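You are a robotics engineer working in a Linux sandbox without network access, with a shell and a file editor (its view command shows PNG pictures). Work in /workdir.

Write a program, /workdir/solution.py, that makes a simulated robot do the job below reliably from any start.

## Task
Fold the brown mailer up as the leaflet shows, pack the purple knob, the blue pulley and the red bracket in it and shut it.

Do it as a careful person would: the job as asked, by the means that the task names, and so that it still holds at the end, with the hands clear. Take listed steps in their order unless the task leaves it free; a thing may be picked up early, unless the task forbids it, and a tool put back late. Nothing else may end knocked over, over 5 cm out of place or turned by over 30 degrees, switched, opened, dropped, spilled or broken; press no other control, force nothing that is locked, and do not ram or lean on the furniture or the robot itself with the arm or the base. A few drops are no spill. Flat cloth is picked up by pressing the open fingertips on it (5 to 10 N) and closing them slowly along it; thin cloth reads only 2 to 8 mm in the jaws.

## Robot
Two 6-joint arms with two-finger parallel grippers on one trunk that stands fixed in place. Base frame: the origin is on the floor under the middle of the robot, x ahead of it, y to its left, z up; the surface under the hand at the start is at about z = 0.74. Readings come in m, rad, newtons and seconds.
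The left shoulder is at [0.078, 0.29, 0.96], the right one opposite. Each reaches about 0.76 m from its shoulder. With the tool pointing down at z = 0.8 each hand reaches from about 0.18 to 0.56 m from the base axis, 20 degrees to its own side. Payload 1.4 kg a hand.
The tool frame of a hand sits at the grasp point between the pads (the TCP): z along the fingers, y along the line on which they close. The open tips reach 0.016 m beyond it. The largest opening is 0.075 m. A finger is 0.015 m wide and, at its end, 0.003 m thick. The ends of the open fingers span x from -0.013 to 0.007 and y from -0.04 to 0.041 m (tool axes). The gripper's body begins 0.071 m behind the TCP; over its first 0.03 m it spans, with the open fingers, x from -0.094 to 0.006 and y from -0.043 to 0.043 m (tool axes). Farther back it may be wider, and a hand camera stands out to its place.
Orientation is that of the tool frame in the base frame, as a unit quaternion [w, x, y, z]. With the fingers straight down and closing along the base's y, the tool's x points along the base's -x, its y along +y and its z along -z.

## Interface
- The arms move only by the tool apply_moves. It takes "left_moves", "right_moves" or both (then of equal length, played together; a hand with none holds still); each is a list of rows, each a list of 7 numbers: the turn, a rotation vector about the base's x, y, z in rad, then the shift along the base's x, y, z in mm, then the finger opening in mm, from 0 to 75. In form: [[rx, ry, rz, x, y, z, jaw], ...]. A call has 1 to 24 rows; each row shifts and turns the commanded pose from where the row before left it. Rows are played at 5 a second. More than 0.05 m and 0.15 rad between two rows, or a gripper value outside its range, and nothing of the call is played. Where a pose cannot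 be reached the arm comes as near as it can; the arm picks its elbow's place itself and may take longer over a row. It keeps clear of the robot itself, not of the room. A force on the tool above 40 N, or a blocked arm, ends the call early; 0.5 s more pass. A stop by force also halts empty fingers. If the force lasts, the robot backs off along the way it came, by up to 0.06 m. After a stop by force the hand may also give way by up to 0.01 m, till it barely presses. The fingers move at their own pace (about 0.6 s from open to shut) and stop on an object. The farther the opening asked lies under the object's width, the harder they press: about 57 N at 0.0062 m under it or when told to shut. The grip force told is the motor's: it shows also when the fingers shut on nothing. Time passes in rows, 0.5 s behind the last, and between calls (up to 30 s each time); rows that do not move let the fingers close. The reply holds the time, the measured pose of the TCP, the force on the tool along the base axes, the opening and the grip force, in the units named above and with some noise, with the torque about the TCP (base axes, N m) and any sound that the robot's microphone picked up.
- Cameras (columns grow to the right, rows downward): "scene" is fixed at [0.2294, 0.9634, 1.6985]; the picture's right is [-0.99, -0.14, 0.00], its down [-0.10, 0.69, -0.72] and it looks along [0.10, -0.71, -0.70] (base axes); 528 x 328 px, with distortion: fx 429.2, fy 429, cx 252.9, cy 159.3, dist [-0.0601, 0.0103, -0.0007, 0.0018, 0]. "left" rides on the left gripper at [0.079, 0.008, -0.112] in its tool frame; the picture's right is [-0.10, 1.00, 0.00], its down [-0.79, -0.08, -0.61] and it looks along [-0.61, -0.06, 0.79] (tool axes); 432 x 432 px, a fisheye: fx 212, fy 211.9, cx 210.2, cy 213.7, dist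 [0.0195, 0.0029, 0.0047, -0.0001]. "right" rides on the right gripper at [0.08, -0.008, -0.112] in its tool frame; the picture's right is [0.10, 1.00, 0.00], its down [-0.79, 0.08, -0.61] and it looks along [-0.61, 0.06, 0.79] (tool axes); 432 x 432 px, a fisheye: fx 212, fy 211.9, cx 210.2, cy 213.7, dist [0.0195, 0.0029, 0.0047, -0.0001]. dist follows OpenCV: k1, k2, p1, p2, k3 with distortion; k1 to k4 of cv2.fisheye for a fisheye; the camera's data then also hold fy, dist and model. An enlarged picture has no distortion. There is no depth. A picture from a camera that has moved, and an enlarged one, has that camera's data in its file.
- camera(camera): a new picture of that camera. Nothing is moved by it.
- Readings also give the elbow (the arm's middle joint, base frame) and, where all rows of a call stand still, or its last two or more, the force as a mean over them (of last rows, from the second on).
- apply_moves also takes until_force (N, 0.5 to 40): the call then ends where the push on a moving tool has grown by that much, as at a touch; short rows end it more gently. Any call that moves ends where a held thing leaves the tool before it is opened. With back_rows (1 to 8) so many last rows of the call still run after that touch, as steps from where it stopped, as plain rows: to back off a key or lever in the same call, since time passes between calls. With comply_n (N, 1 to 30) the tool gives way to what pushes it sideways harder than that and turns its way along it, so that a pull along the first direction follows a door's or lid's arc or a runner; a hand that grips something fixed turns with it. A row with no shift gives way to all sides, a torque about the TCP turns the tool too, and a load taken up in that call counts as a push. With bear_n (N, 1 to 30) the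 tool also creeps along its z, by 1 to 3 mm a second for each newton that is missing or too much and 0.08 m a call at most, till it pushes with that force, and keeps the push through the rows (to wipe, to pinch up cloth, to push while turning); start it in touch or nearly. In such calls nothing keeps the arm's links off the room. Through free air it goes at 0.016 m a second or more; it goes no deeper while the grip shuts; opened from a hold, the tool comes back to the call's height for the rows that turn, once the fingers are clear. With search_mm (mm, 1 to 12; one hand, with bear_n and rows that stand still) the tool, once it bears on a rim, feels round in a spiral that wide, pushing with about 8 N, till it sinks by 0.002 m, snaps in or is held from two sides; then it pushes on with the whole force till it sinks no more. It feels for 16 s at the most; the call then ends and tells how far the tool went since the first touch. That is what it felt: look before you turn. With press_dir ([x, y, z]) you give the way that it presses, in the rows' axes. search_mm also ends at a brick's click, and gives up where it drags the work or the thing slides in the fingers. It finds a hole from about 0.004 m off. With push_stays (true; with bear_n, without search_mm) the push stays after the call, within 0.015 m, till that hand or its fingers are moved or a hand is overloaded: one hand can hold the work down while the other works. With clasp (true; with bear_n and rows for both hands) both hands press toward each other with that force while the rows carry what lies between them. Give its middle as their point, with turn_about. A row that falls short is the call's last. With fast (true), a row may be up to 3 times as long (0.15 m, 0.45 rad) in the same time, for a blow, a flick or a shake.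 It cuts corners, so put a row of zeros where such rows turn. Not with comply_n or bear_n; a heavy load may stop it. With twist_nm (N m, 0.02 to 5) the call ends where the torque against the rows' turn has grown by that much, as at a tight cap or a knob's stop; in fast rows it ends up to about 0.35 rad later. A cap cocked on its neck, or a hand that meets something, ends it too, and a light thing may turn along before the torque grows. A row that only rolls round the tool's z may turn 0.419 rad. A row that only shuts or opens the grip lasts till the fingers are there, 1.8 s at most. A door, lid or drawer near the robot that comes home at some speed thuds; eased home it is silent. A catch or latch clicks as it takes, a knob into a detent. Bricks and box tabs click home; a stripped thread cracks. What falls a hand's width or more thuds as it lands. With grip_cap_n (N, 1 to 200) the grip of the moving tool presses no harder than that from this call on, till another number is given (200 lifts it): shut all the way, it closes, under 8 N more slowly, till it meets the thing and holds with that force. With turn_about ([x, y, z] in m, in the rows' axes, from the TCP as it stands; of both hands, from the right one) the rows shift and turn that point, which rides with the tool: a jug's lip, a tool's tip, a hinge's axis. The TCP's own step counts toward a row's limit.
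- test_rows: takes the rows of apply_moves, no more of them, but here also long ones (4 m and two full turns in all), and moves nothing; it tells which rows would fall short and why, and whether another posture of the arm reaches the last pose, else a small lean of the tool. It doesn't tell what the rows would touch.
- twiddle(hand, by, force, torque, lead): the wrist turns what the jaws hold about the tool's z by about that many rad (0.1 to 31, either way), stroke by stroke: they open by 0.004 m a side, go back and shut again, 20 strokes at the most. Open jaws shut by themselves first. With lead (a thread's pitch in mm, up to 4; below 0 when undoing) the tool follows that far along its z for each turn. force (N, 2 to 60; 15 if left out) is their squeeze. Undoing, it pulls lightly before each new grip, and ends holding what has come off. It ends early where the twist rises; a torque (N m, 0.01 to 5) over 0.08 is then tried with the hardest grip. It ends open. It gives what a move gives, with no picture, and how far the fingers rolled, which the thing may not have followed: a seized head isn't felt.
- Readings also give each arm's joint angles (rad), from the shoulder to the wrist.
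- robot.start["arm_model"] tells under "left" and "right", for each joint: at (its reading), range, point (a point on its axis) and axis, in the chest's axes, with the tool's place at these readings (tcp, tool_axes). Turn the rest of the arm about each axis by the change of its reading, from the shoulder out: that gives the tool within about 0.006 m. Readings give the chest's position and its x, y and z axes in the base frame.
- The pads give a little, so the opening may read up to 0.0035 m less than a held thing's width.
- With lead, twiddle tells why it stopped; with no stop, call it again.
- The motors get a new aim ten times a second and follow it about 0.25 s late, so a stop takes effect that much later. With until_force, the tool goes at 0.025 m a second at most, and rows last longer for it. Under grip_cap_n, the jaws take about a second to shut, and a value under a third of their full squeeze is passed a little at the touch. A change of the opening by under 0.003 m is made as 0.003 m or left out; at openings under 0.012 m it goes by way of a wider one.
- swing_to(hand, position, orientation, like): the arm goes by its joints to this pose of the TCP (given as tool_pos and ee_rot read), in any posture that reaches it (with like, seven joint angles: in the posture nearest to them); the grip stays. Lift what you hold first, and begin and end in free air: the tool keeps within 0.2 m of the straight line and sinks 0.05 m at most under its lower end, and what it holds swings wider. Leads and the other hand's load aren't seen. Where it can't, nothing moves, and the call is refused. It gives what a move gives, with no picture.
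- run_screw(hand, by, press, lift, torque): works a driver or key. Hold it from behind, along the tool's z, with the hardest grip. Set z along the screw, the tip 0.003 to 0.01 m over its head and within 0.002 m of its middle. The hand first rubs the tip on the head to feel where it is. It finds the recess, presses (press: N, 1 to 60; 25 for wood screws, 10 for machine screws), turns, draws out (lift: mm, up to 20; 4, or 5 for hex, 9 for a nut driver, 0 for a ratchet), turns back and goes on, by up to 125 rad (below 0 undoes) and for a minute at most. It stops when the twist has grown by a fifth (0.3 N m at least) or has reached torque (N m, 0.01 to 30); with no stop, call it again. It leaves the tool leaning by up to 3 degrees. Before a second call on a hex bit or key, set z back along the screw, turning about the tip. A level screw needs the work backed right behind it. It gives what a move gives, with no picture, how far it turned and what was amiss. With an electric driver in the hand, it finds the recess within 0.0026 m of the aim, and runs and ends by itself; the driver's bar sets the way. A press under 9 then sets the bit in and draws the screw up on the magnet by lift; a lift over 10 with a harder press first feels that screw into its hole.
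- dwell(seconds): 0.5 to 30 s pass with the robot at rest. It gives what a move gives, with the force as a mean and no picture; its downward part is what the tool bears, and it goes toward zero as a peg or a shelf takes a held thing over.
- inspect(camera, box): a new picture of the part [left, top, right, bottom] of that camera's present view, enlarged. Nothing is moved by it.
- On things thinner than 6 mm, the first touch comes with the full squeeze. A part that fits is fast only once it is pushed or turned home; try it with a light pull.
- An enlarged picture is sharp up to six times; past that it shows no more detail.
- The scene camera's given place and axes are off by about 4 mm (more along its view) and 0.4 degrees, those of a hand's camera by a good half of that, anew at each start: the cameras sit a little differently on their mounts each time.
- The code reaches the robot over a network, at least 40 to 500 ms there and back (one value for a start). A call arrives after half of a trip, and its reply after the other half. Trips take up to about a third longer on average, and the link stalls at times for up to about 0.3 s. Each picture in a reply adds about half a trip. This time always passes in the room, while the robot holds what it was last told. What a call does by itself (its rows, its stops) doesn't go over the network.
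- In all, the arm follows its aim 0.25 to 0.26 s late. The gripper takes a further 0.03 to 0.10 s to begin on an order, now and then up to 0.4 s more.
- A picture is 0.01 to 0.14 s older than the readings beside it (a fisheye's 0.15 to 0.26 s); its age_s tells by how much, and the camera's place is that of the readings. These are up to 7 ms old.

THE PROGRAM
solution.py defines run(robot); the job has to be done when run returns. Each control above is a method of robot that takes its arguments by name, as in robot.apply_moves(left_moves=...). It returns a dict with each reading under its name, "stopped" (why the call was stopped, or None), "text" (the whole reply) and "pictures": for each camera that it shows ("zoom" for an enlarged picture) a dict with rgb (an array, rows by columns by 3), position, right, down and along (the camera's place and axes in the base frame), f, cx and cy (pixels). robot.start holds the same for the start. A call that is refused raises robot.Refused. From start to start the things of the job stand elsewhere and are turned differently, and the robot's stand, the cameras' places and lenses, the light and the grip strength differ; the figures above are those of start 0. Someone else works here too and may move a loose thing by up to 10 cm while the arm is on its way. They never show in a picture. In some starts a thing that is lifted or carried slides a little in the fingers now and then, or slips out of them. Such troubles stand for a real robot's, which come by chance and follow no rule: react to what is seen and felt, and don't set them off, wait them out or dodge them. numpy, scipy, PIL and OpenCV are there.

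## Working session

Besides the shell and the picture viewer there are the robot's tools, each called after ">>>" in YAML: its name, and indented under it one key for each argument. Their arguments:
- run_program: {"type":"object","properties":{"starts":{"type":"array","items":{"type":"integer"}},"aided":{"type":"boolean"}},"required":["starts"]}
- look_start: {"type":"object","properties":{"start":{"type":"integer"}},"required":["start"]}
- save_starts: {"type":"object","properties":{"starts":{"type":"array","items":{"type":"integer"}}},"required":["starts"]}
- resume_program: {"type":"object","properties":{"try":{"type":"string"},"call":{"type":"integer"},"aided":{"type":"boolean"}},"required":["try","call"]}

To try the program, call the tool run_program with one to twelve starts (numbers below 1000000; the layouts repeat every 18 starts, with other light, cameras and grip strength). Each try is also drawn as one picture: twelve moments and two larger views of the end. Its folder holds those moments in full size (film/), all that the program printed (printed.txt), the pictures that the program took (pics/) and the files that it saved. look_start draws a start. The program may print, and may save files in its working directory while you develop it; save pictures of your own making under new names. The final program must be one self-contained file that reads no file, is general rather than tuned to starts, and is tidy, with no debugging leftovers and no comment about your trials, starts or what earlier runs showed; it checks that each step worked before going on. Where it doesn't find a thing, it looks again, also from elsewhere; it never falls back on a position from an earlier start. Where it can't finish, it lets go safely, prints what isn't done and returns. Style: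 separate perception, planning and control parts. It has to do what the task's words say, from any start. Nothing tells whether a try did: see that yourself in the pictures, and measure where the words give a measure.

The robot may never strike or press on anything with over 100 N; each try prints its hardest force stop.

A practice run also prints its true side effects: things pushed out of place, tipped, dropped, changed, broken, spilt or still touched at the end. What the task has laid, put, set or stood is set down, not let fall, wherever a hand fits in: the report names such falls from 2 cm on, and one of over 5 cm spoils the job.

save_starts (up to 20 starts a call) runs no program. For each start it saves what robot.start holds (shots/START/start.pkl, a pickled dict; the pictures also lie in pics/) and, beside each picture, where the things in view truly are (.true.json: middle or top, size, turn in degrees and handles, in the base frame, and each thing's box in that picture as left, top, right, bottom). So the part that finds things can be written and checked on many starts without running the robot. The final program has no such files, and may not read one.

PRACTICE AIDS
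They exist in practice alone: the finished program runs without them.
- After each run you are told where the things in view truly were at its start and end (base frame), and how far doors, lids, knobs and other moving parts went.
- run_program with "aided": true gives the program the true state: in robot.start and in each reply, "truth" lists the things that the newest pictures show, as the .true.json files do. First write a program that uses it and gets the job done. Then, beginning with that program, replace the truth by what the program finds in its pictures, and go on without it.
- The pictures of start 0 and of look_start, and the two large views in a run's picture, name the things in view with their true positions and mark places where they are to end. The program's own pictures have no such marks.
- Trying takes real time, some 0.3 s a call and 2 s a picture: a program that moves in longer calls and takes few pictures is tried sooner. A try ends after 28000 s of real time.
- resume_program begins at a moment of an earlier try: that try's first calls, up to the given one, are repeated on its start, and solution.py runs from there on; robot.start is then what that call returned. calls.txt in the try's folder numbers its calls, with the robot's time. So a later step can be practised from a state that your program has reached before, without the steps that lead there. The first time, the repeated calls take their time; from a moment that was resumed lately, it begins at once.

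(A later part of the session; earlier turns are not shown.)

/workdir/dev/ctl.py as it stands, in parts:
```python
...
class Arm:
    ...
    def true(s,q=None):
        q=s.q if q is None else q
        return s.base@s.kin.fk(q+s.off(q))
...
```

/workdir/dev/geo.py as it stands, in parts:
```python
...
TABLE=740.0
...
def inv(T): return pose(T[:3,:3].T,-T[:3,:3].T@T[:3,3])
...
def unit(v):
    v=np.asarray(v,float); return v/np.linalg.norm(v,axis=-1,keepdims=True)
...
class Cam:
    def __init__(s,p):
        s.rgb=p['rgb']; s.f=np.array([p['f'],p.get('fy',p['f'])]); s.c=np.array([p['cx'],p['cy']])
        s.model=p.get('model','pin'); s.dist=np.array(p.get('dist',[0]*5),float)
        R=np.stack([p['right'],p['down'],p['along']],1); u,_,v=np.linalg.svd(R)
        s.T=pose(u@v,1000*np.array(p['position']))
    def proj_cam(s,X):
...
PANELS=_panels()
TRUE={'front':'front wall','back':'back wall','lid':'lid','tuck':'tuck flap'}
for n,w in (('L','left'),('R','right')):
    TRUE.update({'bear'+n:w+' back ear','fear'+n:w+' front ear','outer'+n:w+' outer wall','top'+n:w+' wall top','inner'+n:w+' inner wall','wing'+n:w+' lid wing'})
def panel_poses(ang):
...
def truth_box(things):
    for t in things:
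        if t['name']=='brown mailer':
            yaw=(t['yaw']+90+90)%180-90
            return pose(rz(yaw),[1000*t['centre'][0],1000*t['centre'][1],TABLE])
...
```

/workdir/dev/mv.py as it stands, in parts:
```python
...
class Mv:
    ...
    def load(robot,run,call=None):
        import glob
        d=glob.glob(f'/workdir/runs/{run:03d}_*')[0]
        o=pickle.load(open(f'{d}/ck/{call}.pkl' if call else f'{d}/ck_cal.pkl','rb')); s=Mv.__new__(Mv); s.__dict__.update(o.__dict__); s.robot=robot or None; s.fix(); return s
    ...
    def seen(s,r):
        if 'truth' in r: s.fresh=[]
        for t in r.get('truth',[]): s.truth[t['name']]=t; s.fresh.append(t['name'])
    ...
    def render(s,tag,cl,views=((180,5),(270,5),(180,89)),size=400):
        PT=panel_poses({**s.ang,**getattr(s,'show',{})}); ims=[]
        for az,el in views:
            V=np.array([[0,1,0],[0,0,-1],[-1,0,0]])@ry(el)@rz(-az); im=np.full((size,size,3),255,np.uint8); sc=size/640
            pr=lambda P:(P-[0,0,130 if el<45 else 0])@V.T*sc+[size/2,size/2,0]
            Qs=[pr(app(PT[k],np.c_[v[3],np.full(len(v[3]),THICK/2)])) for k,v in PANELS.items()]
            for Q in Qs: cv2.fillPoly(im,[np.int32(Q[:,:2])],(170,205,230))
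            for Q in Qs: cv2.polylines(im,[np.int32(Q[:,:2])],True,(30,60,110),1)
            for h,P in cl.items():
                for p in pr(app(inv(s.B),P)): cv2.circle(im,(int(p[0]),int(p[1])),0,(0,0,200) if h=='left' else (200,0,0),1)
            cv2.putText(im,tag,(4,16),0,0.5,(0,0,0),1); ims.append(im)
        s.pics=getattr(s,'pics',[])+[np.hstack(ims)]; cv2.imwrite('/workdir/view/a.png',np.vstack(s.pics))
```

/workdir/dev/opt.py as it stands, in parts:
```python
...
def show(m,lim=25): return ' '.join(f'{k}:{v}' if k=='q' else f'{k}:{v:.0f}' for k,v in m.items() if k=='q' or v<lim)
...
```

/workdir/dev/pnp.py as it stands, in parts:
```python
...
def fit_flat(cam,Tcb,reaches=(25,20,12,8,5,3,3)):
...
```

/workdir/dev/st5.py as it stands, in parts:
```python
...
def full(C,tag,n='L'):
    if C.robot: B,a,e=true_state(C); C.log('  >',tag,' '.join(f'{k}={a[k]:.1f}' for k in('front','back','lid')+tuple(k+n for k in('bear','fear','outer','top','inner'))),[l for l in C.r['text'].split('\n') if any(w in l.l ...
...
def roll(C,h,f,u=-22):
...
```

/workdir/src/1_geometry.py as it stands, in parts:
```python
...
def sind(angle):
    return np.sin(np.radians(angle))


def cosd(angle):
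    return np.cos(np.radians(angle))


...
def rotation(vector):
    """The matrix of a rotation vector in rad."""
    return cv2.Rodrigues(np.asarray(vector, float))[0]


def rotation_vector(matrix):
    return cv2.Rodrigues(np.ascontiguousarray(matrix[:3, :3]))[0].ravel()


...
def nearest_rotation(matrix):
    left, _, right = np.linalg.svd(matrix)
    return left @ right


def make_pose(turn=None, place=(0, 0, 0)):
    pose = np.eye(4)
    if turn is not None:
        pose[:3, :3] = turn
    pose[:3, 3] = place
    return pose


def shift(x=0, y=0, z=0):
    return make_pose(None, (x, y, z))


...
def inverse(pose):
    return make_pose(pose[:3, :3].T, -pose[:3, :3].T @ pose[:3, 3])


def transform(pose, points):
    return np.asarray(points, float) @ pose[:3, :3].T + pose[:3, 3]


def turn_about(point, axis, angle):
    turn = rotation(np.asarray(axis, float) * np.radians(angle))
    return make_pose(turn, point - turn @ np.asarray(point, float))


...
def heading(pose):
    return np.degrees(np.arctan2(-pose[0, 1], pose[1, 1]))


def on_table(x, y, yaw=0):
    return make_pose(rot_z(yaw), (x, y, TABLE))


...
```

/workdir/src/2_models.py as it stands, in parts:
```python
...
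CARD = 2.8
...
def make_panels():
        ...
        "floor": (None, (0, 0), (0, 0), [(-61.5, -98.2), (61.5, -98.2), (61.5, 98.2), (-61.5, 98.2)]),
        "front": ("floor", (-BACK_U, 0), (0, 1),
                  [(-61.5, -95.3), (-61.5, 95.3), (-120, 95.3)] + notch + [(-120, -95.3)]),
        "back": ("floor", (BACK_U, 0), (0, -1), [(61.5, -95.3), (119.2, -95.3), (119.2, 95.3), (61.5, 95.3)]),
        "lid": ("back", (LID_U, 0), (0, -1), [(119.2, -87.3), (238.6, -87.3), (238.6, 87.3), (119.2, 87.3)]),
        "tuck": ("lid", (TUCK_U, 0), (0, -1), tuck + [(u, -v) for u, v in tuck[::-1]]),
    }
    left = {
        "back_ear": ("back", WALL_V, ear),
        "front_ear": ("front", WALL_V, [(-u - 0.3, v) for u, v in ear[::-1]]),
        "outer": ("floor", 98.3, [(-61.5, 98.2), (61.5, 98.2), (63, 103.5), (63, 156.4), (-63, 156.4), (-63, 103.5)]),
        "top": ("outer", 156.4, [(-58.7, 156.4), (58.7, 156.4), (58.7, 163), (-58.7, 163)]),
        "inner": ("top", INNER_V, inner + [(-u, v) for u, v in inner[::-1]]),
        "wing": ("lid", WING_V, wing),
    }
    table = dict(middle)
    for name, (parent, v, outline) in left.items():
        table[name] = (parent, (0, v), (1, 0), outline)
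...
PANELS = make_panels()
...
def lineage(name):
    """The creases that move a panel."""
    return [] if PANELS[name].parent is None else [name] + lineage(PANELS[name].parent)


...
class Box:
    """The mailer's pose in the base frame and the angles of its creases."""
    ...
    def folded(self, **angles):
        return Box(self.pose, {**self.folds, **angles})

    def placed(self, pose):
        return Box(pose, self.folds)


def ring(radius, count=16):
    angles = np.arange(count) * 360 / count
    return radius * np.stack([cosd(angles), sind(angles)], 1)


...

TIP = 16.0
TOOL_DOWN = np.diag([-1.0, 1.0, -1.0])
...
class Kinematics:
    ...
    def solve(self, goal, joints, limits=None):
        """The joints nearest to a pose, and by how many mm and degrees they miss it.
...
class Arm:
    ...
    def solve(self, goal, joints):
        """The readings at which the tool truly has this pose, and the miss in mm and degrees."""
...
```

```bash
cd /workdir && cat > src/3_perception.py <<'E'
# ======================================================================================
# Perception
# ======================================================================================


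def ramp(values, zero, one):
    return np.clip((values - zero) / (one - zero), 0, 1)


def given_pose(data):
    """A camera's pose as the picture's data state it."""
    axes = np.stack([data["right"], data["down"], data["along"]], 1)
    return make_pose(nearest_rotation(axes), 1000 * np.array(data["position"]))


class Picture:
    """One camera picture with its lens, its pose and what its colours show."""

    def __init__(self, data, pose=None):
        self.pose = given_pose(data) if pose is None else pose
        self.focal = np.array([data["f"], data["fy"]])
        self.centre = np.array([data["cx"], data["cy"]])
        self.distortion = np.array(data["dist"], float)
        self.fisheye = data["model"] == "fisheye"
        self.rgb = cv2.GaussianBlur(data["rgb"].astype(np.float32), (0, 0), 0.7)
        hue, self.saturation, self.value = cv2.split(cv2.cvtColor(self.rgb, cv2.COLOR_RGB2HSV))
        self.hue = hue / 2
        self.card = self.coloured(7, 26, 0.24) * ramp(self.value, 28, 40)
        self.mat = self.coloured(38, 92, 0.14) * ramp(self.value, 18, 28)
        pale = ramp(self.saturation, 0.22, 0.17) * ramp(self.value, 115, 135)
        self.background = np.maximum(self.mat, pale)
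        self.evidence = cv2.resize(self.card - self.background, None, fx=0.25, fy=0.25, interpolation=cv2.INTER_AREA)

    def coloured(self, low, high, saturation):
        away = np.abs((self.hue - (low + high) / 2 + 90) % 180 - 90) - (high - low) / 2
        return ramp(away, 2, -2) * ramp(self.saturation, saturation - 0.03, saturation + 0.03)

    def _pixels(self, seen):
        k = self.distortion
        if self.fisheye:
            radius = np.maximum(np.hypot(seen[..., 0], seen[..., 1]), 1e-9)
            angle = np.arctan2(radius, seen[..., 2])
            square = np.minimum(angle, 1.5) ** 2
            bent = angle * (1 + square * (k[0] + square * (k[1] + square * (k[2] + square * k[3]))))
            return seen[..., :2] * (bent / radius)[..., None] * self.focal + self.centre
        x, y = np.moveaxis(seen[..., :2] / np.maximum(seen[..., 2:], 1e-6), -1, 0)
        square = x * x + y * y
        gain = 1 + square * (k[0] + square * (k[1] + square * k[4]))
        bent = [x * gain + 2 * k[2] * x * y + k[3] * (square + 2 * x * x),
                y * gain + 2 * k[3] * x * y + k[2] * (square + 2 * y * y)]
        return np.stack(bent, -1) * self.focal + self.centre

    def project(self, points):
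        return self._pixels(transform(inverse(self.pose), points))

    def on_plane(self, pixel, height):
        """The point at this height that a pixel shows, or None if the pixel looks above it."""
        plain = guess = (np.asarray(pixel, float) - self.centre) / self.focal
        for _ in range(6):
            angle = max(np.linalg.norm(guess), 1e-9)
            ray = np.r_[guess * np.sin(angle) / angle, np.cos(angle)] if self.fisheye else np.r_[guess, 1]
            guess = guess + plain - (self._pixels(ray) - self.centre) / self.focal
        ray = self.pose[:3, :3] @ ray
        return self.pose[:3, 3] + ray * (height - self.pose[2, 3]) / ray[2] if ray[2] < -0.1 else None

    @staticmethod
    def sample(image, pixels):
        return cv2.remap(image, pixels.astype(np.float32), None, cv2.INTER_LINEAR, borderMode=cv2.BORDER_CONSTANT)

    def cover(self, loops, scale=1.0):
        """The mask of the pixels that these polygons cover."""
        mask = np.zeros([int(round(size * scale)) for size in self.hue.shape], np.uint8)
        pixels = np.clip((self.project(np.concatenate(loops)) + 0.5) * scale - 0.5, -2000, 2000)
        for polygon in np.split(np.int32(pixels * 8), np.cumsum([len(loop) for loop in loops])[:-1]):
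            cv2.fillPoly(mask, [polygon], 1, shift=3)
        return mask

    def blobs(self, part):
        """The convex hulls of the patches that have a part's colour."""
        mask = np.uint8(self.coloured(*part.hues, 0.3) * ramp(self.value, 28, 40) > 0.5)
        contours, _ = cv2.findContours(mask, cv2.RETR_EXTERNAL, cv2.CHAIN_APPROX_SIMPLE)
        hulls = [cv2.convexHull(contour).reshape(-1, 2).astype(np.float32) for contour in contours]
        return [hull for hull in hulls if cv2.contourArea(hull) > 25]


class Outline:
    """Points along the edges of the mailer's panels, for matching it with pictures."""

    def __init__(self, spacing=7, loop_spacing=30):
        points, normals, owners, self.loops = [], [], [], {}
        for index, (name, panel) in enumerate(PANELS.items()):
            loop = []
            for start, end in zip(panel.outline, np.roll(panel.outline, -1, 0)):
                length, along = np.linalg.norm(end - start), unit(end - start)
                loop += list(np.linspace(start, end, int(length / loop_spacing) + 2)[:-1])
                count = int(round((length - 3) / spacing)) if length > 8 else 0
                for distance in 1.5 + (length - 3) * (np.arange(count) + 0.5) / max(count, 1):
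                    points.append([*(start + along * distance), CARD / 2])
                    normals.append([along[1], -along[0], 0])
                    owners.append(index)
            self.loops[name] = np.c_[loop, np.full(len(loop), CARD / 2)]
        self.points, self.normals, self.owners = np.array(points), np.array(normals), np.array(owners)

    def polygons(self, box):
        return [transform(box.panel(name), loop) for name, loop in self.loops.items()]

    def edges(self, box):
        """The points, their outward directions and their panels' normals in the base frame."""
        frames = np.array([box.panel(name) for name in PANELS])[self.owners]
        turned = [np.einsum("nij,nj->ni", frames[:, :3, :3], local) for local in (self.points, self.normals)]
        return turned[0] + frames[:, :3, 3], turned[1], frames[:, :3, 2]


OUTLINE = Outline()

# Spreads of a box's pose: shifts along, then turns about the base's x, y and z.
ON_TABLE = (12, 12, 1, 0.6, 0.6, 5)
IN_THE_AIR = (20, 20, 15, 8, 8, 8)
UNCALIBRATED = (80, 80, 60, 10, 10, 15)

Sighting = namedtuple("Sighting", "box hits agreement")


def match_edges(picture, box, reach):
    """Looks across the box's silhouette for the border between card and background.

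    Returns the points' indices, their places, the pixels found, the directions of search and
    for how many other points the picture plainly shows no border.
    """
    points, outward, faces = OUTLINE.edges(box)
    pixels = picture.project(points)
    along = unit(picture.project(points + np.cross(faces, outward)) - pixels)
    across = np.stack([along[:, 1], -along[:, 0]], 1)
    across *= np.sign(np.sum(across * (picture.project(points + outward) - pixels), 1))[:, None]
    outer_face = np.sign(np.sum(across * (picture.project(points + faces) - pixels), 1))
    points = points + faces * outer_face[:, None] * CARD / 2
    pixels = picture.project(points)

    def strip(image, offsets, chosen=slice(None)):
        return picture.sample(image, pixels[chosen, None] + across[chosen, None] * offsets[None, :, None])

    in_view = np.all((pixels > 4) & (pixels < np.array(picture.hue.shape[::-1]) - 5), 1)
    rim = np.flatnonzero(in_view & ~strip(picture.cover(OUTLINE.polygons(box)), np.array([2.5, 4.5, 7])).any(1))
    if not len(rim):
        return rim, points[rim], pixels[rim], across[rim], 0
    margin = 16
    offsets = np.arange(-2 * reach - margin, 2 * reach + margin + 1) / 2
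    card, background, rgb = (strip(image, offsets, rim) for image in (picture.card, picture.background, picture.rgb))

    def window(profile, first, last):
        return np.stack([profile[:, margin + k:profile.shape[1] - margin + k] for k in range(first, last + 1)])

    contrast = np.linalg.norm(window(rgb, 2, 2)[0] - window(rgb, -2, -2)[0], axis=-1)
    inside = (window(card, -16, -3).max(0) > 0.6) & (window(background, -9, -4).mean(0) < 0.35)
    outside = window(background, 4, 9).mean(0) > 0.55
    offsets = offsets[margin:-margin]
    merit = contrast * inside * outside * np.exp(-0.5 * (offsets / reach) ** 2)
    best, rows = np.clip(merit.argmax(1), 1, len(offsets) - 2), np.arange(len(rim))
    before, peak, after = (contrast[rows, best + k] for k in (-1, 0, 1))
    offset = offsets[best] + 0.5 * np.clip(0.5 * (before - after) / np.minimum(before - 2 * peak + after, -1e-6), -1, 1)
    hit = merit[rows, best] > 6
    plain = np.maximum(card.mean(1), background.mean(1)) > 0.85
    chosen = rim[hit]
    return chosen, points[chosen], pixels[chosen] + across[chosen] * offset[hit, None], across[chosen], np.sum(plain & ~hit)


def fit_box(pictures, guess, pose_spread=ON_TABLE, fold_spreads=None, reaches=(24, 16, 11, 7, 5, 3, 3)):
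    """Fits the box's pose and the named creases to its silhouettes, starting from a guess."""
    fold_spreads = fold_spreads or {}
    spreads = np.r_[pose_spread, list(fold_spreads.values())]
    moves = {crease: np.array([crease in lineage(name) for name in PANELS]) for crease in fold_spreads}
    change, box, hits, misses = np.zeros(len(spreads)), guess, 0, 0
    for reach in reaches:
        rows, errors, misses = [np.zeros((0, len(spreads)))], [np.zeros(0)], 0
        for picture in pictures:
            chosen, points, found, across, missed = match_edges(picture, box, reach)
            pixels = picture.project(points)
            slope = np.stack([np.sum(across * (picture.project(points + step) - pixels), 1) for step in np.eye(3)], 1)
            columns = [slope, np.radians(np.cross(points - box.pose[:3, 3], slope))]
            for crease, moved in moves.items():
                frame, panel = box.panel(crease), PANELS[crease]
                swing = np.cross(frame[:3, :3] @ panel.axis, points - transform(frame, panel.hinge))
                columns.append(np.radians(np.sum(swing * slope, 1) * moved[OUTLINE.owners[chosen]])[:, None])
            rows.append(np.hstack(columns))
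            errors.append(np.sum(across * (found - pixels), 1))
            misses += missed
        rows, errors, step = np.vstack(rows), np.concatenate(errors), np.zeros(len(spreads))
        noise = 1.5 + 0.5 * reach
        for round_ in range(4):
            weights = 1 / (1 + ((errors - rows @ step) / ((0.25 if round_ else 1) * reach)) ** 2) / noise ** 2
            step = np.linalg.solve(rows.T @ (rows * weights[:, None]) + np.diag(spreads ** -2.0),
                                   rows.T @ (weights * errors) - change / spreads ** 2)
        change = change + step
        pose = make_pose(rotation(np.radians(step[3:6])) @ box.pose[:3, :3], box.pose[:3, 3] + step[:3])
        box = Box(pose, {**box.folds, **{crease: box[crease] + angle for crease, angle in zip(moves, step[6:])}})
        hits = np.sum(np.abs(errors - rows @ step) < 2)
        misses += len(errors) - hits
    return Sighting(box, int(hits), hits / max(hits + misses, 1))


def card_score(pictures, polygons):
    """How much more card than background these polygons cover, in blocks of 4 by 4 pixels."""
    return sum(float(np.sum(picture.evidence * picture.cover(polygons, 0.25))) for picture in pictures)


def search_box(pictures, guess, spans, steps):
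    """Tries a grid of shifts and turns on the table; returns the box that covers the most card."""
    polygons = OUTLINE.polygons(guess)
    grids = [np.arange(-(span // step), span // step + 1) * step for span, step in zip(spans, steps)]
    motions = [shift(x, y) @ turn_about(guess.pose[:3, 3], (0, 0, 1), yaw) for x, y, yaw in itertools.product(*grids)]
    best = max(motions, key=lambda motion: card_score(pictures, [transform(motion, loop) for loop in polygons]))
    return guess.placed(best @ guess.pose)


def scan_fold(pictures, box, crease, angles):
    """The card score of each of these angles of one crease."""
    return np.array([card_score(pictures, OUTLINE.polygons(box.folded(**{crease: angle}))) for angle in angles])


def part_overlap(picture, blobs, part, pose):
    """How well a part at this pose matches a patch of its colour, from 0 to 1."""
    model = cv2.convexHull(picture.project(transform(pose, part.hull)).astype(np.float32)).reshape(-1, 2)
    area = cv2.contourArea(model)
    shared = [(cv2.intersectConvexConvex(model, blob)[0], cv2.contourArea(blob)) for blob in blobs]
    return max([common / (area + own - common) for common, own in shared if 0 < common <= area * 1.01], default=0.0)


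def find_part(pictures, part, near=None, within=1e9):
    """The pose of a part that lies at table height and its best match in one picture; or None, 0."""
    views = [(picture, picture.blobs(part)) for picture in pictures]
    yaws = (0,) if part.grip_yaws is None else range(0, 360, 30)

    def overlaps(guess):
        return np.array([part_overlap(picture, blobs, part, on_table(*guess)) for picture, blobs in views])

    def cost(guess):
        return -np.sum(overlaps(guess) ** 2)

    places = [picture.on_plane(blob.mean(0), TABLE + PART_HEIGHT / 2) for picture, blobs in views for blob in blobs]
    places = [place[:2] for place in places if place is not None and 120 < place[0] < 720 and abs(place[1]) < 720]
    places = [place for place in places if near is None or np.linalg.norm(place - near[:2]) < within]
    if not places:
        return None, 0.0
    place = min(places, key=lambda spot: cost((*spot, 0)))
    fits = []
    for yaw in sorted(yaws, key=lambda angle: cost((*place, angle)))[:4]:
        first = np.r_[place, yaw]
        simplex = np.vstack([first, first + np.diag([6, 6, 15])])
        fits.append(minimize(cost, first, method="Nelder-Mead", options={"initial_simplex": simplex, "xatol": 0.3, "fatol": 1e-3}))
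    best = min(fits, key=lambda fit: fit.fun).x
    return on_table(*best), overlaps(best).max()


class MatMap:
    """Where the work mat has been seen bare."""

    CELL = 10.0

    def __init__(self):
        self.origin = np.array([100.0, -800.0])
        self.cells = self.origin + self.CELL * np.stack(np.meshgrid(np.arange(75), np.arange(161), indexing="ij"), -1)
        self.bare = np.zeros(self.cells.shape[:2], bool)

    def add_picture(self, picture):
        points = np.concatenate([self.cells, np.full((*self.bare.shape, 1), TABLE)], -1)
        steep = unit(picture.pose[:3, 3] - points)[..., 2] > 0.3
        self.bare |= steep & (picture.sample(picture.mat, picture.project(points)) > 0.7)

    def add_footprint(self, polygon):
        """Counts the place of a thing that will be moved as bare."""
        mask = np.zeros(self.bare.shape, np.uint8)
        cv2.fillPoly(mask, [np.int32(np.round((polygon[:, :2] - self.origin) / self.CELL))[:, ::-1].copy()], 1)
        self.bare |= cv2.dilate(mask, np.ones((3, 3), np.uint8)) > 0

    def clearance(self, points):
        """How far each point is from anything but bare mat; negative on such things."""
        bare = cv2.morphologyEx(np.uint8(self.bare), cv2.MORPH_CLOSE, np.ones((3, 3), np.uint8))
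        distance = cv2.distanceTransform(bare, cv2.DIST_L2, 5) - cv2.distanceTransform(1 - bare, cv2.DIST_L2, 5)
        index = np.round((np.asarray(points)[..., :2] - self.origin) / self.CELL).astype(int)
        index = np.clip(index, 0, np.array(self.bare.shape) - 1)
        return self.CELL * distance[index[..., 0], index[..., 1]]


E
python3 - <<'E'
import re
p='/workdir/src/2_models.py'; s=open(p).read()
a=s.index('def ring('); b=s.index('TIP = 16.0')
s=s[:a]+'''def prism(outline, low, high):
    return np.array([(x, y, z) for x, y in outline for z in (low, high)], float)


def disc(radius, low, high):
    return prism([(radius * cosd(a), radius * sind(a)) for a in range(0, 360, 20)], low, high)


# hues: the part's range on a circle of 180; hull: its corners as it lies on the table;
# grip_yaws: the tool's turns about the part at which the jaws hold it well (None: any).
Part = namedtuple("Part", "name hues hull grip_yaws")
PART_HEIGHT = 20.0
PARTS = (
    Part("purple knob", (119, 148), np.vstack([disc(22, 0, 10), disc(9, 10, 20)]), None),
    Part("blue pulley", (99, 118), disc(21, 0, 20), None),
    Part("red bracket", (168, 186), prism([(-31, -15), (31, -15), (0, 16)], 0, 20), (0, 180)),
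)

'''+s[b:]
open(p,'w').write(s)
E
cat > dev/build.py <<'E'
"""concatenate src/*.py -> prog.py"""
import glob
open('/workdir/prog.py','w').write(''.join(open(f).read() for f in sorted(glob.glob('/workdir/src/*.py'))).rstrip()+'\n')
E
cat > dev/tru.py <<'E'
"""truth helpers for the new program"""
import numpy as np, cv2, sys
from scipy.optimize import least_squares
np.set_printoptions(precision=1,suppress=True,linewidth=200)
NAMES={'front':'front wall','back':'back wall','lid':'lid','tuck':'tuck flap'}; PIV={'front':(-61.5,0),'back':(61.5,0),'lid':(119,0),'tuck':(238.6,0)}
for n,w,s in (('','left',1),('_r','right',-1)):
    NAMES.update({'back_ear'+n:w+' back ear','front_ear'+n:w+' front ear','outer'+n:w+' outer wall','top'+n:w+' wall top','inner'+n:w+' inner wall','wing'+n:w+' lid wing'})
    PIV.update({'back_ear'+n:(91,95*s),'front_ear'+n:(-91.3,95*s),'outer'+n:(0,98.3*s),'top'+n:(0,156.4*s),'inner'+n:(0,163*s),'wing'+n:(177,87*s)})
def flat_box(P,t): return P.on_table(1000*t['centre'][0],1000*t['centre'][1],(t['yaw']+180)%180-90)
def true_box(P,truth,fresh):
    T={k:truth['brown mailer '+v] for k,v in NAMES.items() if 'brown mailer '+v in fresh}
    A={k:truth['brown mailer '+v]['now'] for k,v in NAMES.items() if 'brown mailer '+v in truth}; free=[k for k in ('front','back','lid') if k not in T]
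    m=truth['brown mailer']; B0=flat_box(P,m)
    def un(x): return P.Box(B0@P.make_pose(P.rotation(x[3:6]/200),x[:3]),{**A,**{k:A.get(k,0)+x[6+i] for i,k in enumerate(free)}})
    def res(x):
        b=un(x); r=[P.transform(b.pose,[0,0,1.4])-1000*np.array(m['centre'])] if 'brown mailer' in fresh else []
        for k,t in T.items():
            F=b.panel(k); r.append(P.transform(F,[*PIV[k],1.4])-1000*np.array(t['pivot'])); r.append(60*(F[:3,:3]@P.PANELS[k].axis-t['axis']))
        return np.r_[np.ravel(r),x[6:]*0.02,x[:6]*0.002]
    return un(least_squares(res,np.zeros(6+len(free)),method='lm' if len(T)>2 else 'trf').x)
def diff(P,a,b):
    """a relative to b, in b's frame"""
    D=P.inverse(b.pose)@a.pose; return np.r_[D[:3,3],np.degrees(P.rotation_vector(D))]
def fmt(v): return ','.join(f'{x:.0f}' for x in v).replace('-0','0')
def overlay(P,pic,boxes,scale=1.5,text='',cols=((0,255,255),(255,0,255),(255,255,0))):
    im=cv2.resize((255*(pic.rgb[:,:,::-1]/255)**0.8).astype(np.uint8),None,fx=scale,fy=scale,interpolation=cv2.INTER_CUBIC)
    for b,c in zip(boxes,cols):
        for L in P.OUTLINE.polygons(b): cv2.polylines(im,[np.clip(((pic.project(L)+.5)*scale-.5)*8,-1e5,1e5).astype(np.int32)],True,c,1,cv2.LINE_AA,3)
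    im=im[::-1,::-1].copy() if pic.fisheye else im
    cv2.putText(im,text,(4,16),0,0.55,(0,255,0),1,cv2.LINE_AA); return im
def sheet(ims,cols,path='/workdir/view/a.png'):
    h,w=max(i.shape[0] for i in ims),max(i.shape[1] for i in ims); ims=[np.pad(i,((0,h-i.shape[0]),(0,w-i.shape[1]),(0,0))) for i in ims]
    while len(ims)%cols: ims.append(ims[0]*0)
    cv2.imwrite(path,np.vstack([np.hstack(ims[i:i+cols]) for i in range(0,len(ims),cols)]))
def start_truth(s):
    import json
    return {t['name']:t for c in ['scene','left','right'] for t in json.load(open(f'/workdir/shots/{s}/pics/000_{c}.true.json'))['things']}
E
python3 dev/build.py; cat > /tmp/t3.py <<'E'
import sys; sys.path[:0]=['/workdir','/workdir/dev']
import prog as P, pickle, time, glob
from tru import *
import geo,pnp
for s in range(18):
    d=pickle.load(open(f'shots/{s}/start.pkl','rb')); tb=P.Box(flat_box(P,start_truth(s)['brown mailer'])); out=f'{s:2d}'
    for c in ['scene','left','right']:
        t0=time.process_time(); pic=P.Picture(d['pictures'][c]); g=P.search_box([pic],P.Box(P.on_table(325,50)),(150,300,48),(30,30,16))
        f=P.fit_box([pic],g,P.ON_TABLE if c=='scene' else P.UNCALIBRATED,reaches=(12,8,5,3,3) if c=='scene' else (28,24,20,16,11,7,5,3,3)); t0=time.process_time()-t0
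        out+=f' | n{f.hits} a{f.agreement:.2f} '
        if c=='scene': out+=fmt(diff(P,f.box,tb)[[0,1,5]])
        else:
            cam=geo.Cam(d['pictures'][c]); Tcb,n,e=pnp.fit_flat(cam,geo.inv(cam.T)@tb.pose); out+=f'old n{n} '+','.join(f'{x:.1f}' for x in diff(P,f.box,P.Box(cam.T@Tcb)))
    print(out,f'{t0:.1f}s')
E
python3 /tmp/t3.py
```

```text
 0 | n160 a0.99 0,6,0 | n150 a0.99 old n154 0.1,-0.0,-0.2,0.0,-0.0,-0.0 | n142 a1.00 old n159 -0.1,0.3,0.3,-0.2,0.1,0.0 0.3s
 1 | n199 a1.00 5,0,0 | n168 a0.99 old n171 0.5,-0.1,0.0,0.1,0.1,-0.0 | n173 a1.00 old n157 0.1,0.5,0.1,-0.2,0.0,0.0 0.3s
 2 | n138 a0.91 0,-7,0 | n167 a0.99 old n171 0.6,-0.1,0.1,0.1,0.1,0.0 | n165 a0.98 old n167 0.0,0.8,0.0,-0.2,-0.0,0.0 0.3s
 3 | n125 a0.80 -4,3,0 | n93 a0.92 old n146 0.4,-0.4,0.2,0.3,0.2,0.1 | n172 a0.99 old n178 -0.0,0.7,0.1,-0.2,-0.0,0.0 0.3s
 4 | n185 a1.00 1,-9,1 | n172 a0.99 old n174 0.1,-0.2,0.1,0.1,0.0,-0.0 | n166 a0.99 old n149 -0.2,-0.1,-0.1,0.1,0.0,0.2 0.3s
 5 | n127 a0.93 0,5,0 | n135 a0.88 old n141 0.0,-0.3,0.1,0.1,0.0,0.0 | n127 a0.99 old n133 0.0,0.4,0.3,-0.1,0.1,-0.0 0.3s
 6 | n76 a0.85 3,5,-1 | n148 a0.94 old n144 0.0,-0.2,0.1,0.1,0.0,-0.0 | n133 a0.83 old n96 -0.4,0.3,1.1,-0.2,0.2,0.1 0.3s
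 7 | n130 a0.78 -3,-3,0 | n157 a0.99 old n160 0.3,-0.2,0.0,0.1,0.1,0.0 | n141 a0.97 old n152 -0.1,0.7,0.3,-0.3,-0.0,0.0 0.3s
 8 | n150 a0.92 4,-3,1 | n157 a0.91 old n158 -0.0,-0.3,0.1,0.1,0.0,-0.0 | n137 a0.92 old n120 0.1,0.3,-0.1,-0.1,-0.0,-0.0 0.3s
 9 | n141 a1.00 6,-9,0 | n159 a1.00 old n160 0.4,-0.2,-0.1,0.2,0.1,0.1 | n125 a0.98 old n116 0.7,5.3,-3.6,-0.3,-0.5,-0.0 0.3s
10 | n103 a0.80 -8,4,0 | n149 a0.99 old n156 0.1,-0.0,-0.1,0.0,0.0,-0.0 | n131 a0.94 old n106 -0.2,0.4,1.4,0.1,0.5,0.1 0.3s
11 | n139 a1.00 1,9,0 | n136 a0.98 old n141 0.0,-0.1,-0.0,0.0,0.0,-0.0 | n114 a0.99 old n117 0.3,2.3,-0.8,-0.3,-0.1,-0.1 0.3s
12 | n195 a1.00 -6,-1,-1 | n155 a0.99 old n156 0.0,-0.1,0.0,0.0,0.0,0.0 | n165 a1.00 old n172 0.8,-0.1,-0.3,0.0,0.1,0.1 0.3s
13 | n162 a0.99 4,-4,0 | n156 a0.99 old n158 0.6,-0.2,-0.1,0.1,0.1,0.0 | n131 a0.98 old n130 0.2,1.8,0.1,-0.4,-0.0,-0.1 0.3s
14 | n26 a0.34 -117,-65,57 | n183 a1.00 old n186 0.1,-0.1,0.0,0.1,0.0,-0.0 | n180 a1.00 old n181 -0.0,0.7,0.1,-0.2,-0.0,0.0 0.3s
15 | n171 a0.99 -1,12,0 | n146 a1.00 old n148 0.0,-0.3,0.2,0.2,0.0,-0.0 | n110 a0.96 old n106 0.3,0.4,-0.3,-0.0,-0.0,0.0 0.3s
16 | n160 a1.00 0,3,0 | n174 a0.99 old n177 0.0,-0.1,0.0,0.0,0.0,-0.0 | n162 a0.93 old n127 0.0,0.5,0.3,-0.2,0.0,0.1 0.3s
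17 | n163 a0.99 6,-9,0 | n162 a1.00 old n146 1.3,-0.1,-1.3,-0.3,-1.2,-0.1 | n161 a0.93 old n170 0.3,0.1,-0.4,0.0,-0.3,0.1 0.3s
```

```bash
cd /workdir && cat > /tmp/t4.py <<'E'
import sys; sys.path[:0]=['/workdir','/workdir/dev']
import prog as P, pickle, time, glob
from tru import *
rng=np.random.default_rng(0); ims=[]
for f in sorted(glob.glob('runs/04[1-9]*/v_*.pkl')+glob.glob('runs/0[56]*/v_*.pkl')):
    if not any(k in f for k in('air','placed','043_start13/v_004','047','049','051','059','060')): continue
    v=pickle.load(open(f,'rb')); tb=true_box(P,v['truth'],v['fresh']); pic=P.Picture(v['pic'],v['cam']); air='air' in f
    free={'front':8,'back':8,'lid':5}; R=[]
    for k in range(4):
        sp=np.array(P.IN_THE_AIR if air else P.ON_TABLE)*0.7*(k>0); e=rng.standard_normal(6)*sp
        g=P.Box(P.make_pose(P.rotation(np.radians(e[3:]))@tb.pose[:3,:3],tb.pose[:3,3]+e[:3]),{**tb.folds,**{c:tb[c]+rng.standard_normal()*s*.6*(k>0) for c,s in free.items()}})
        t0=time.process_time(); r=P.fit_box([pic],g,P.IN_THE_AIR if air else P.ON_TABLE,free); R.append(r)
    print(f[5:8],f[-14:-4],' | '.join(f"n{r.hits} a{r.agreement:.2f} {fmt(diff(P,r.box,tb))};{fmt([r.box[c]-tb[c] for c in free])}" for r in R),f'{time.process_time()-t0:.2f}')
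    ims.append(overlay(P,pic,[tb,R[1].box],0.9,f[5:8]+f[-12:-4]))
sheet(ims[:12],4)
for s in range(18):
    d=pickle.load(open(f'shots/{s}/start.pkl','rb')); T=start_truth(s); tb=P.Box(flat_box(P,T['brown mailer'])); pics=[P.Picture(d['pictures']['scene'])]
    for c in ['left','right']:
        pic=P.Picture(d['pictures'][c]); f=P.fit_box([pic],tb,P.UNCALIBRATED,reaches=(28,24,20,16,11,7,5,3,3)); pic.pose=tb.pose@P.inverse(f.box.pose)@pic.pose; pics.append(pic)
    o=f'{s:2d}'; t0=time.process_time()
    for part in P.PARTS:
        p,q=P.find_part(pics,part); t=T[part.name]; o+=f" | {q:.2f} "+('none' if p is None else fmt(p[:2,3]-1000*np.array(t['centre'][:2]))+(f" yaw{(P.heading(p)-t['yaw'])%360:.0f} loc {fmt(P.transform(P.inverse(p),1000*np.array(t['centre']))[:2])}" if part.grip_yaws else ''))
    print(o,f'{time.process_time()-t0:.1f}s')
E
python3 /tmp/t4.py
```

```text
043 /v_001_air n80 a0.72 2,2,-2,0,0,0;0,1,0 | n85 a0.74 -1,0,-1,-1,1,0;-3,0,0 | n63 a0.59 6,5,-3,1,-3,1;5,-1,-3 | n78 a0.68 1,1,-3,0,0,0;2,0,0 0.02
043 003_placed n215 a0.69 5,2,0,0,0,-1;0,5,-6 | n208 a0.68 5,8,1,1,0,-1;2,6,-6 | n163 a0.68 -3,-2,0,1,-1,-2;6,-3,2 | n208 a0.68 4,2,0,1,0,-1;-1,5,-5 0.03
043 3/v_004_up n35 a0.80 -1,0,0,0,0,0;1,0,-1 | n37 a0.79 -4,-7,-1,0,0,0;5,-3,5 | n35 a0.80 -1,5,0,0,0,-1;2,1,-2 | n37 a0.84 -1,-2,0,0,0,0;1,-2,1 0.02
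047 v_004_fork n20 a0.77 1,-3,0,0,0,0;0,5,2 | n15 a0.75 6,2,1,0,0,-1;-4,8,0 | n14 a0.67 -1,-1,0,0,0,0;2,4,1 | n22 a0.71 2,10,1,-1,1,-2;1,4,2 0.02
047 v_005_hard n22 a0.76 1,-2,0,0,0,0;0,4,2 | n15 a0.37 -6,1,-1,0,0,-5;-12,5,1 | n28 a0.68 -7,-8,1,0,0,0;8,2,3 | n30 a0.58 -8,6,0,0,0,0;9,-4,0 0.02
049 v_001_held n49 a0.84 -8,-3,0,0,0,1;0,1,-1 | n47 a0.85 -8,-3,-1,0,0,1;8,1,-1 | n48 a0.87 -9,-3,-1,0,-1,1;4,0,-1 | n50 a0.88 -9,-3,1,0,1,1;3,1,0 0.02
051 v_004_held n116 a0.94 -2,1,0,0,0,1;1,0,-1 | n115 a0.92 -1,1,0,0,0,0;-2,-2,2 | n103 a0.83 -1,1,-2,0,-1,1;3,-3,1 | n115 a0.95 -2,1,0,0,1,1;0,1,-2 0.03
059 /v_005_end n133 a0.81 -1,-1,0,0,0,0;2,0,0 | n127 a0.77 -2,-2,0,0,0,-1;3,0,0 | n128 a0.84 1,-3,0,-1,-1,0;0,1,-1 | n130 a0.81 -1,-2,0,0,0,-1;2,0,-1 0.03
059 /v_006_end n9 a0.45 -1,0,0,0,0,0;0,0,0 | n8 a0.33 2,-10,1,0,0,2;-18,1,0 | n7 a0.33 -6,-5,0,0,0,0;6,-4,3 | n7 a0.25 -4,-5,-1,0,0,1;-3,-2,1 0.02
060 /v_005_end n254 a0.96 0,-2,0,0,0,1;-1,1,-4 | n248 a0.93 0,-2,0,0,0,1;-2,1,-5 | n243 a0.94 0,-3,0,0,0,1;9,1,-5 | n245 a0.90 1,-1,0,1,0,1;-1,3,1 0.03
060 /v_006_end n142 a0.88 -3,0,0,0,0,0;1,0,-5 | n106 a0.88 4,-4,0,0,1,0;-7,6,2 | n146 a0.89 -2,0,0,-1,-1,0;0,0,-6 | n104 a0.87 -2,0,0,0,0,1;0,0,-1 0.02
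 0 | 0.84 3,5 | 0.86 0,2 | 0.87 -9,-1 yaw137 loc 2,-9 0.1s
 1 | 0.90 4,-1 | 0.96 0,0 | 0.85 12,3 yaw134 loc -2,-12 0.1s
 2 | 0.71 0,-2 | 0.92 2,0 | 0.88 14,3 yaw135 loc -1,-14 0.1s
 3 | 0.76 -1,3 | 0.92 -3,0 | 0.78 -14,-1 yaw134 loc -3,-14 0.1s
 4 | 0.87 1,-5 | 0.95 5,-4 | 0.71 4,-5 yaw279 loc -6,3 0.1s
 5 | 0.75 0,3 | 0.93 1,1 | 0.89 13,7 yaw138 loc 1,-15 0.1s
 6 | 0.92 1,2 | 0.94 2,1 | 0.84 6,14 yaw133 loc -1,-16 0.1s
 7 | 0.91 -5,1 | 0.91 -1,0 | 0.79 5,9 yaw137 loc 0,-10 0.1s
 8 | 0.93 3,-1 | 0.95 5,-2 | 0.88 -13,-4 yaw136 loc 2,-13 0.1s
 9 | 0.91 1,-8 | 0.90 1,-9 | 0.83 6,-10 yaw138 loc 3,-11 0.1s
10 | 0.86 -3,2 | 0.95 2,2 | 0.73 0,-5 yaw274 loc -5,0 0.1s
11 | 0.78 4,16 | 0.93 3,7 | 0.85 8,14 yaw135 loc 3,-16 0.1s
12 | 0.59 -3,-6 | 0.96 -1,0 | 0.87 -5,10 yaw135 loc -3,-11 0.1s
13 | 0.84 3,-3 | 0.96 3,-5 | 0.83 5,-16 yaw130 loc -1,-16 0.1s
14 | 0.74 2,0 | 0.97 2,-2 | 0.74 6,-9 yaw280 loc -11,1 0.1s
15 | 0.94 -1,1 | 0.97 1,1 | 0.90 -6,-11 yaw130 loc 1,-12 0.1s
16 | 0.92 2,3 | 0.93 -3,-2 | 0.90 -7,11 yaw135 loc 2,-12 0.1s
17 | 0.90 5,-6 | 0.89 2,-2 | 0.82 14,-3 yaw144 loc 1,-15 0.1s
```

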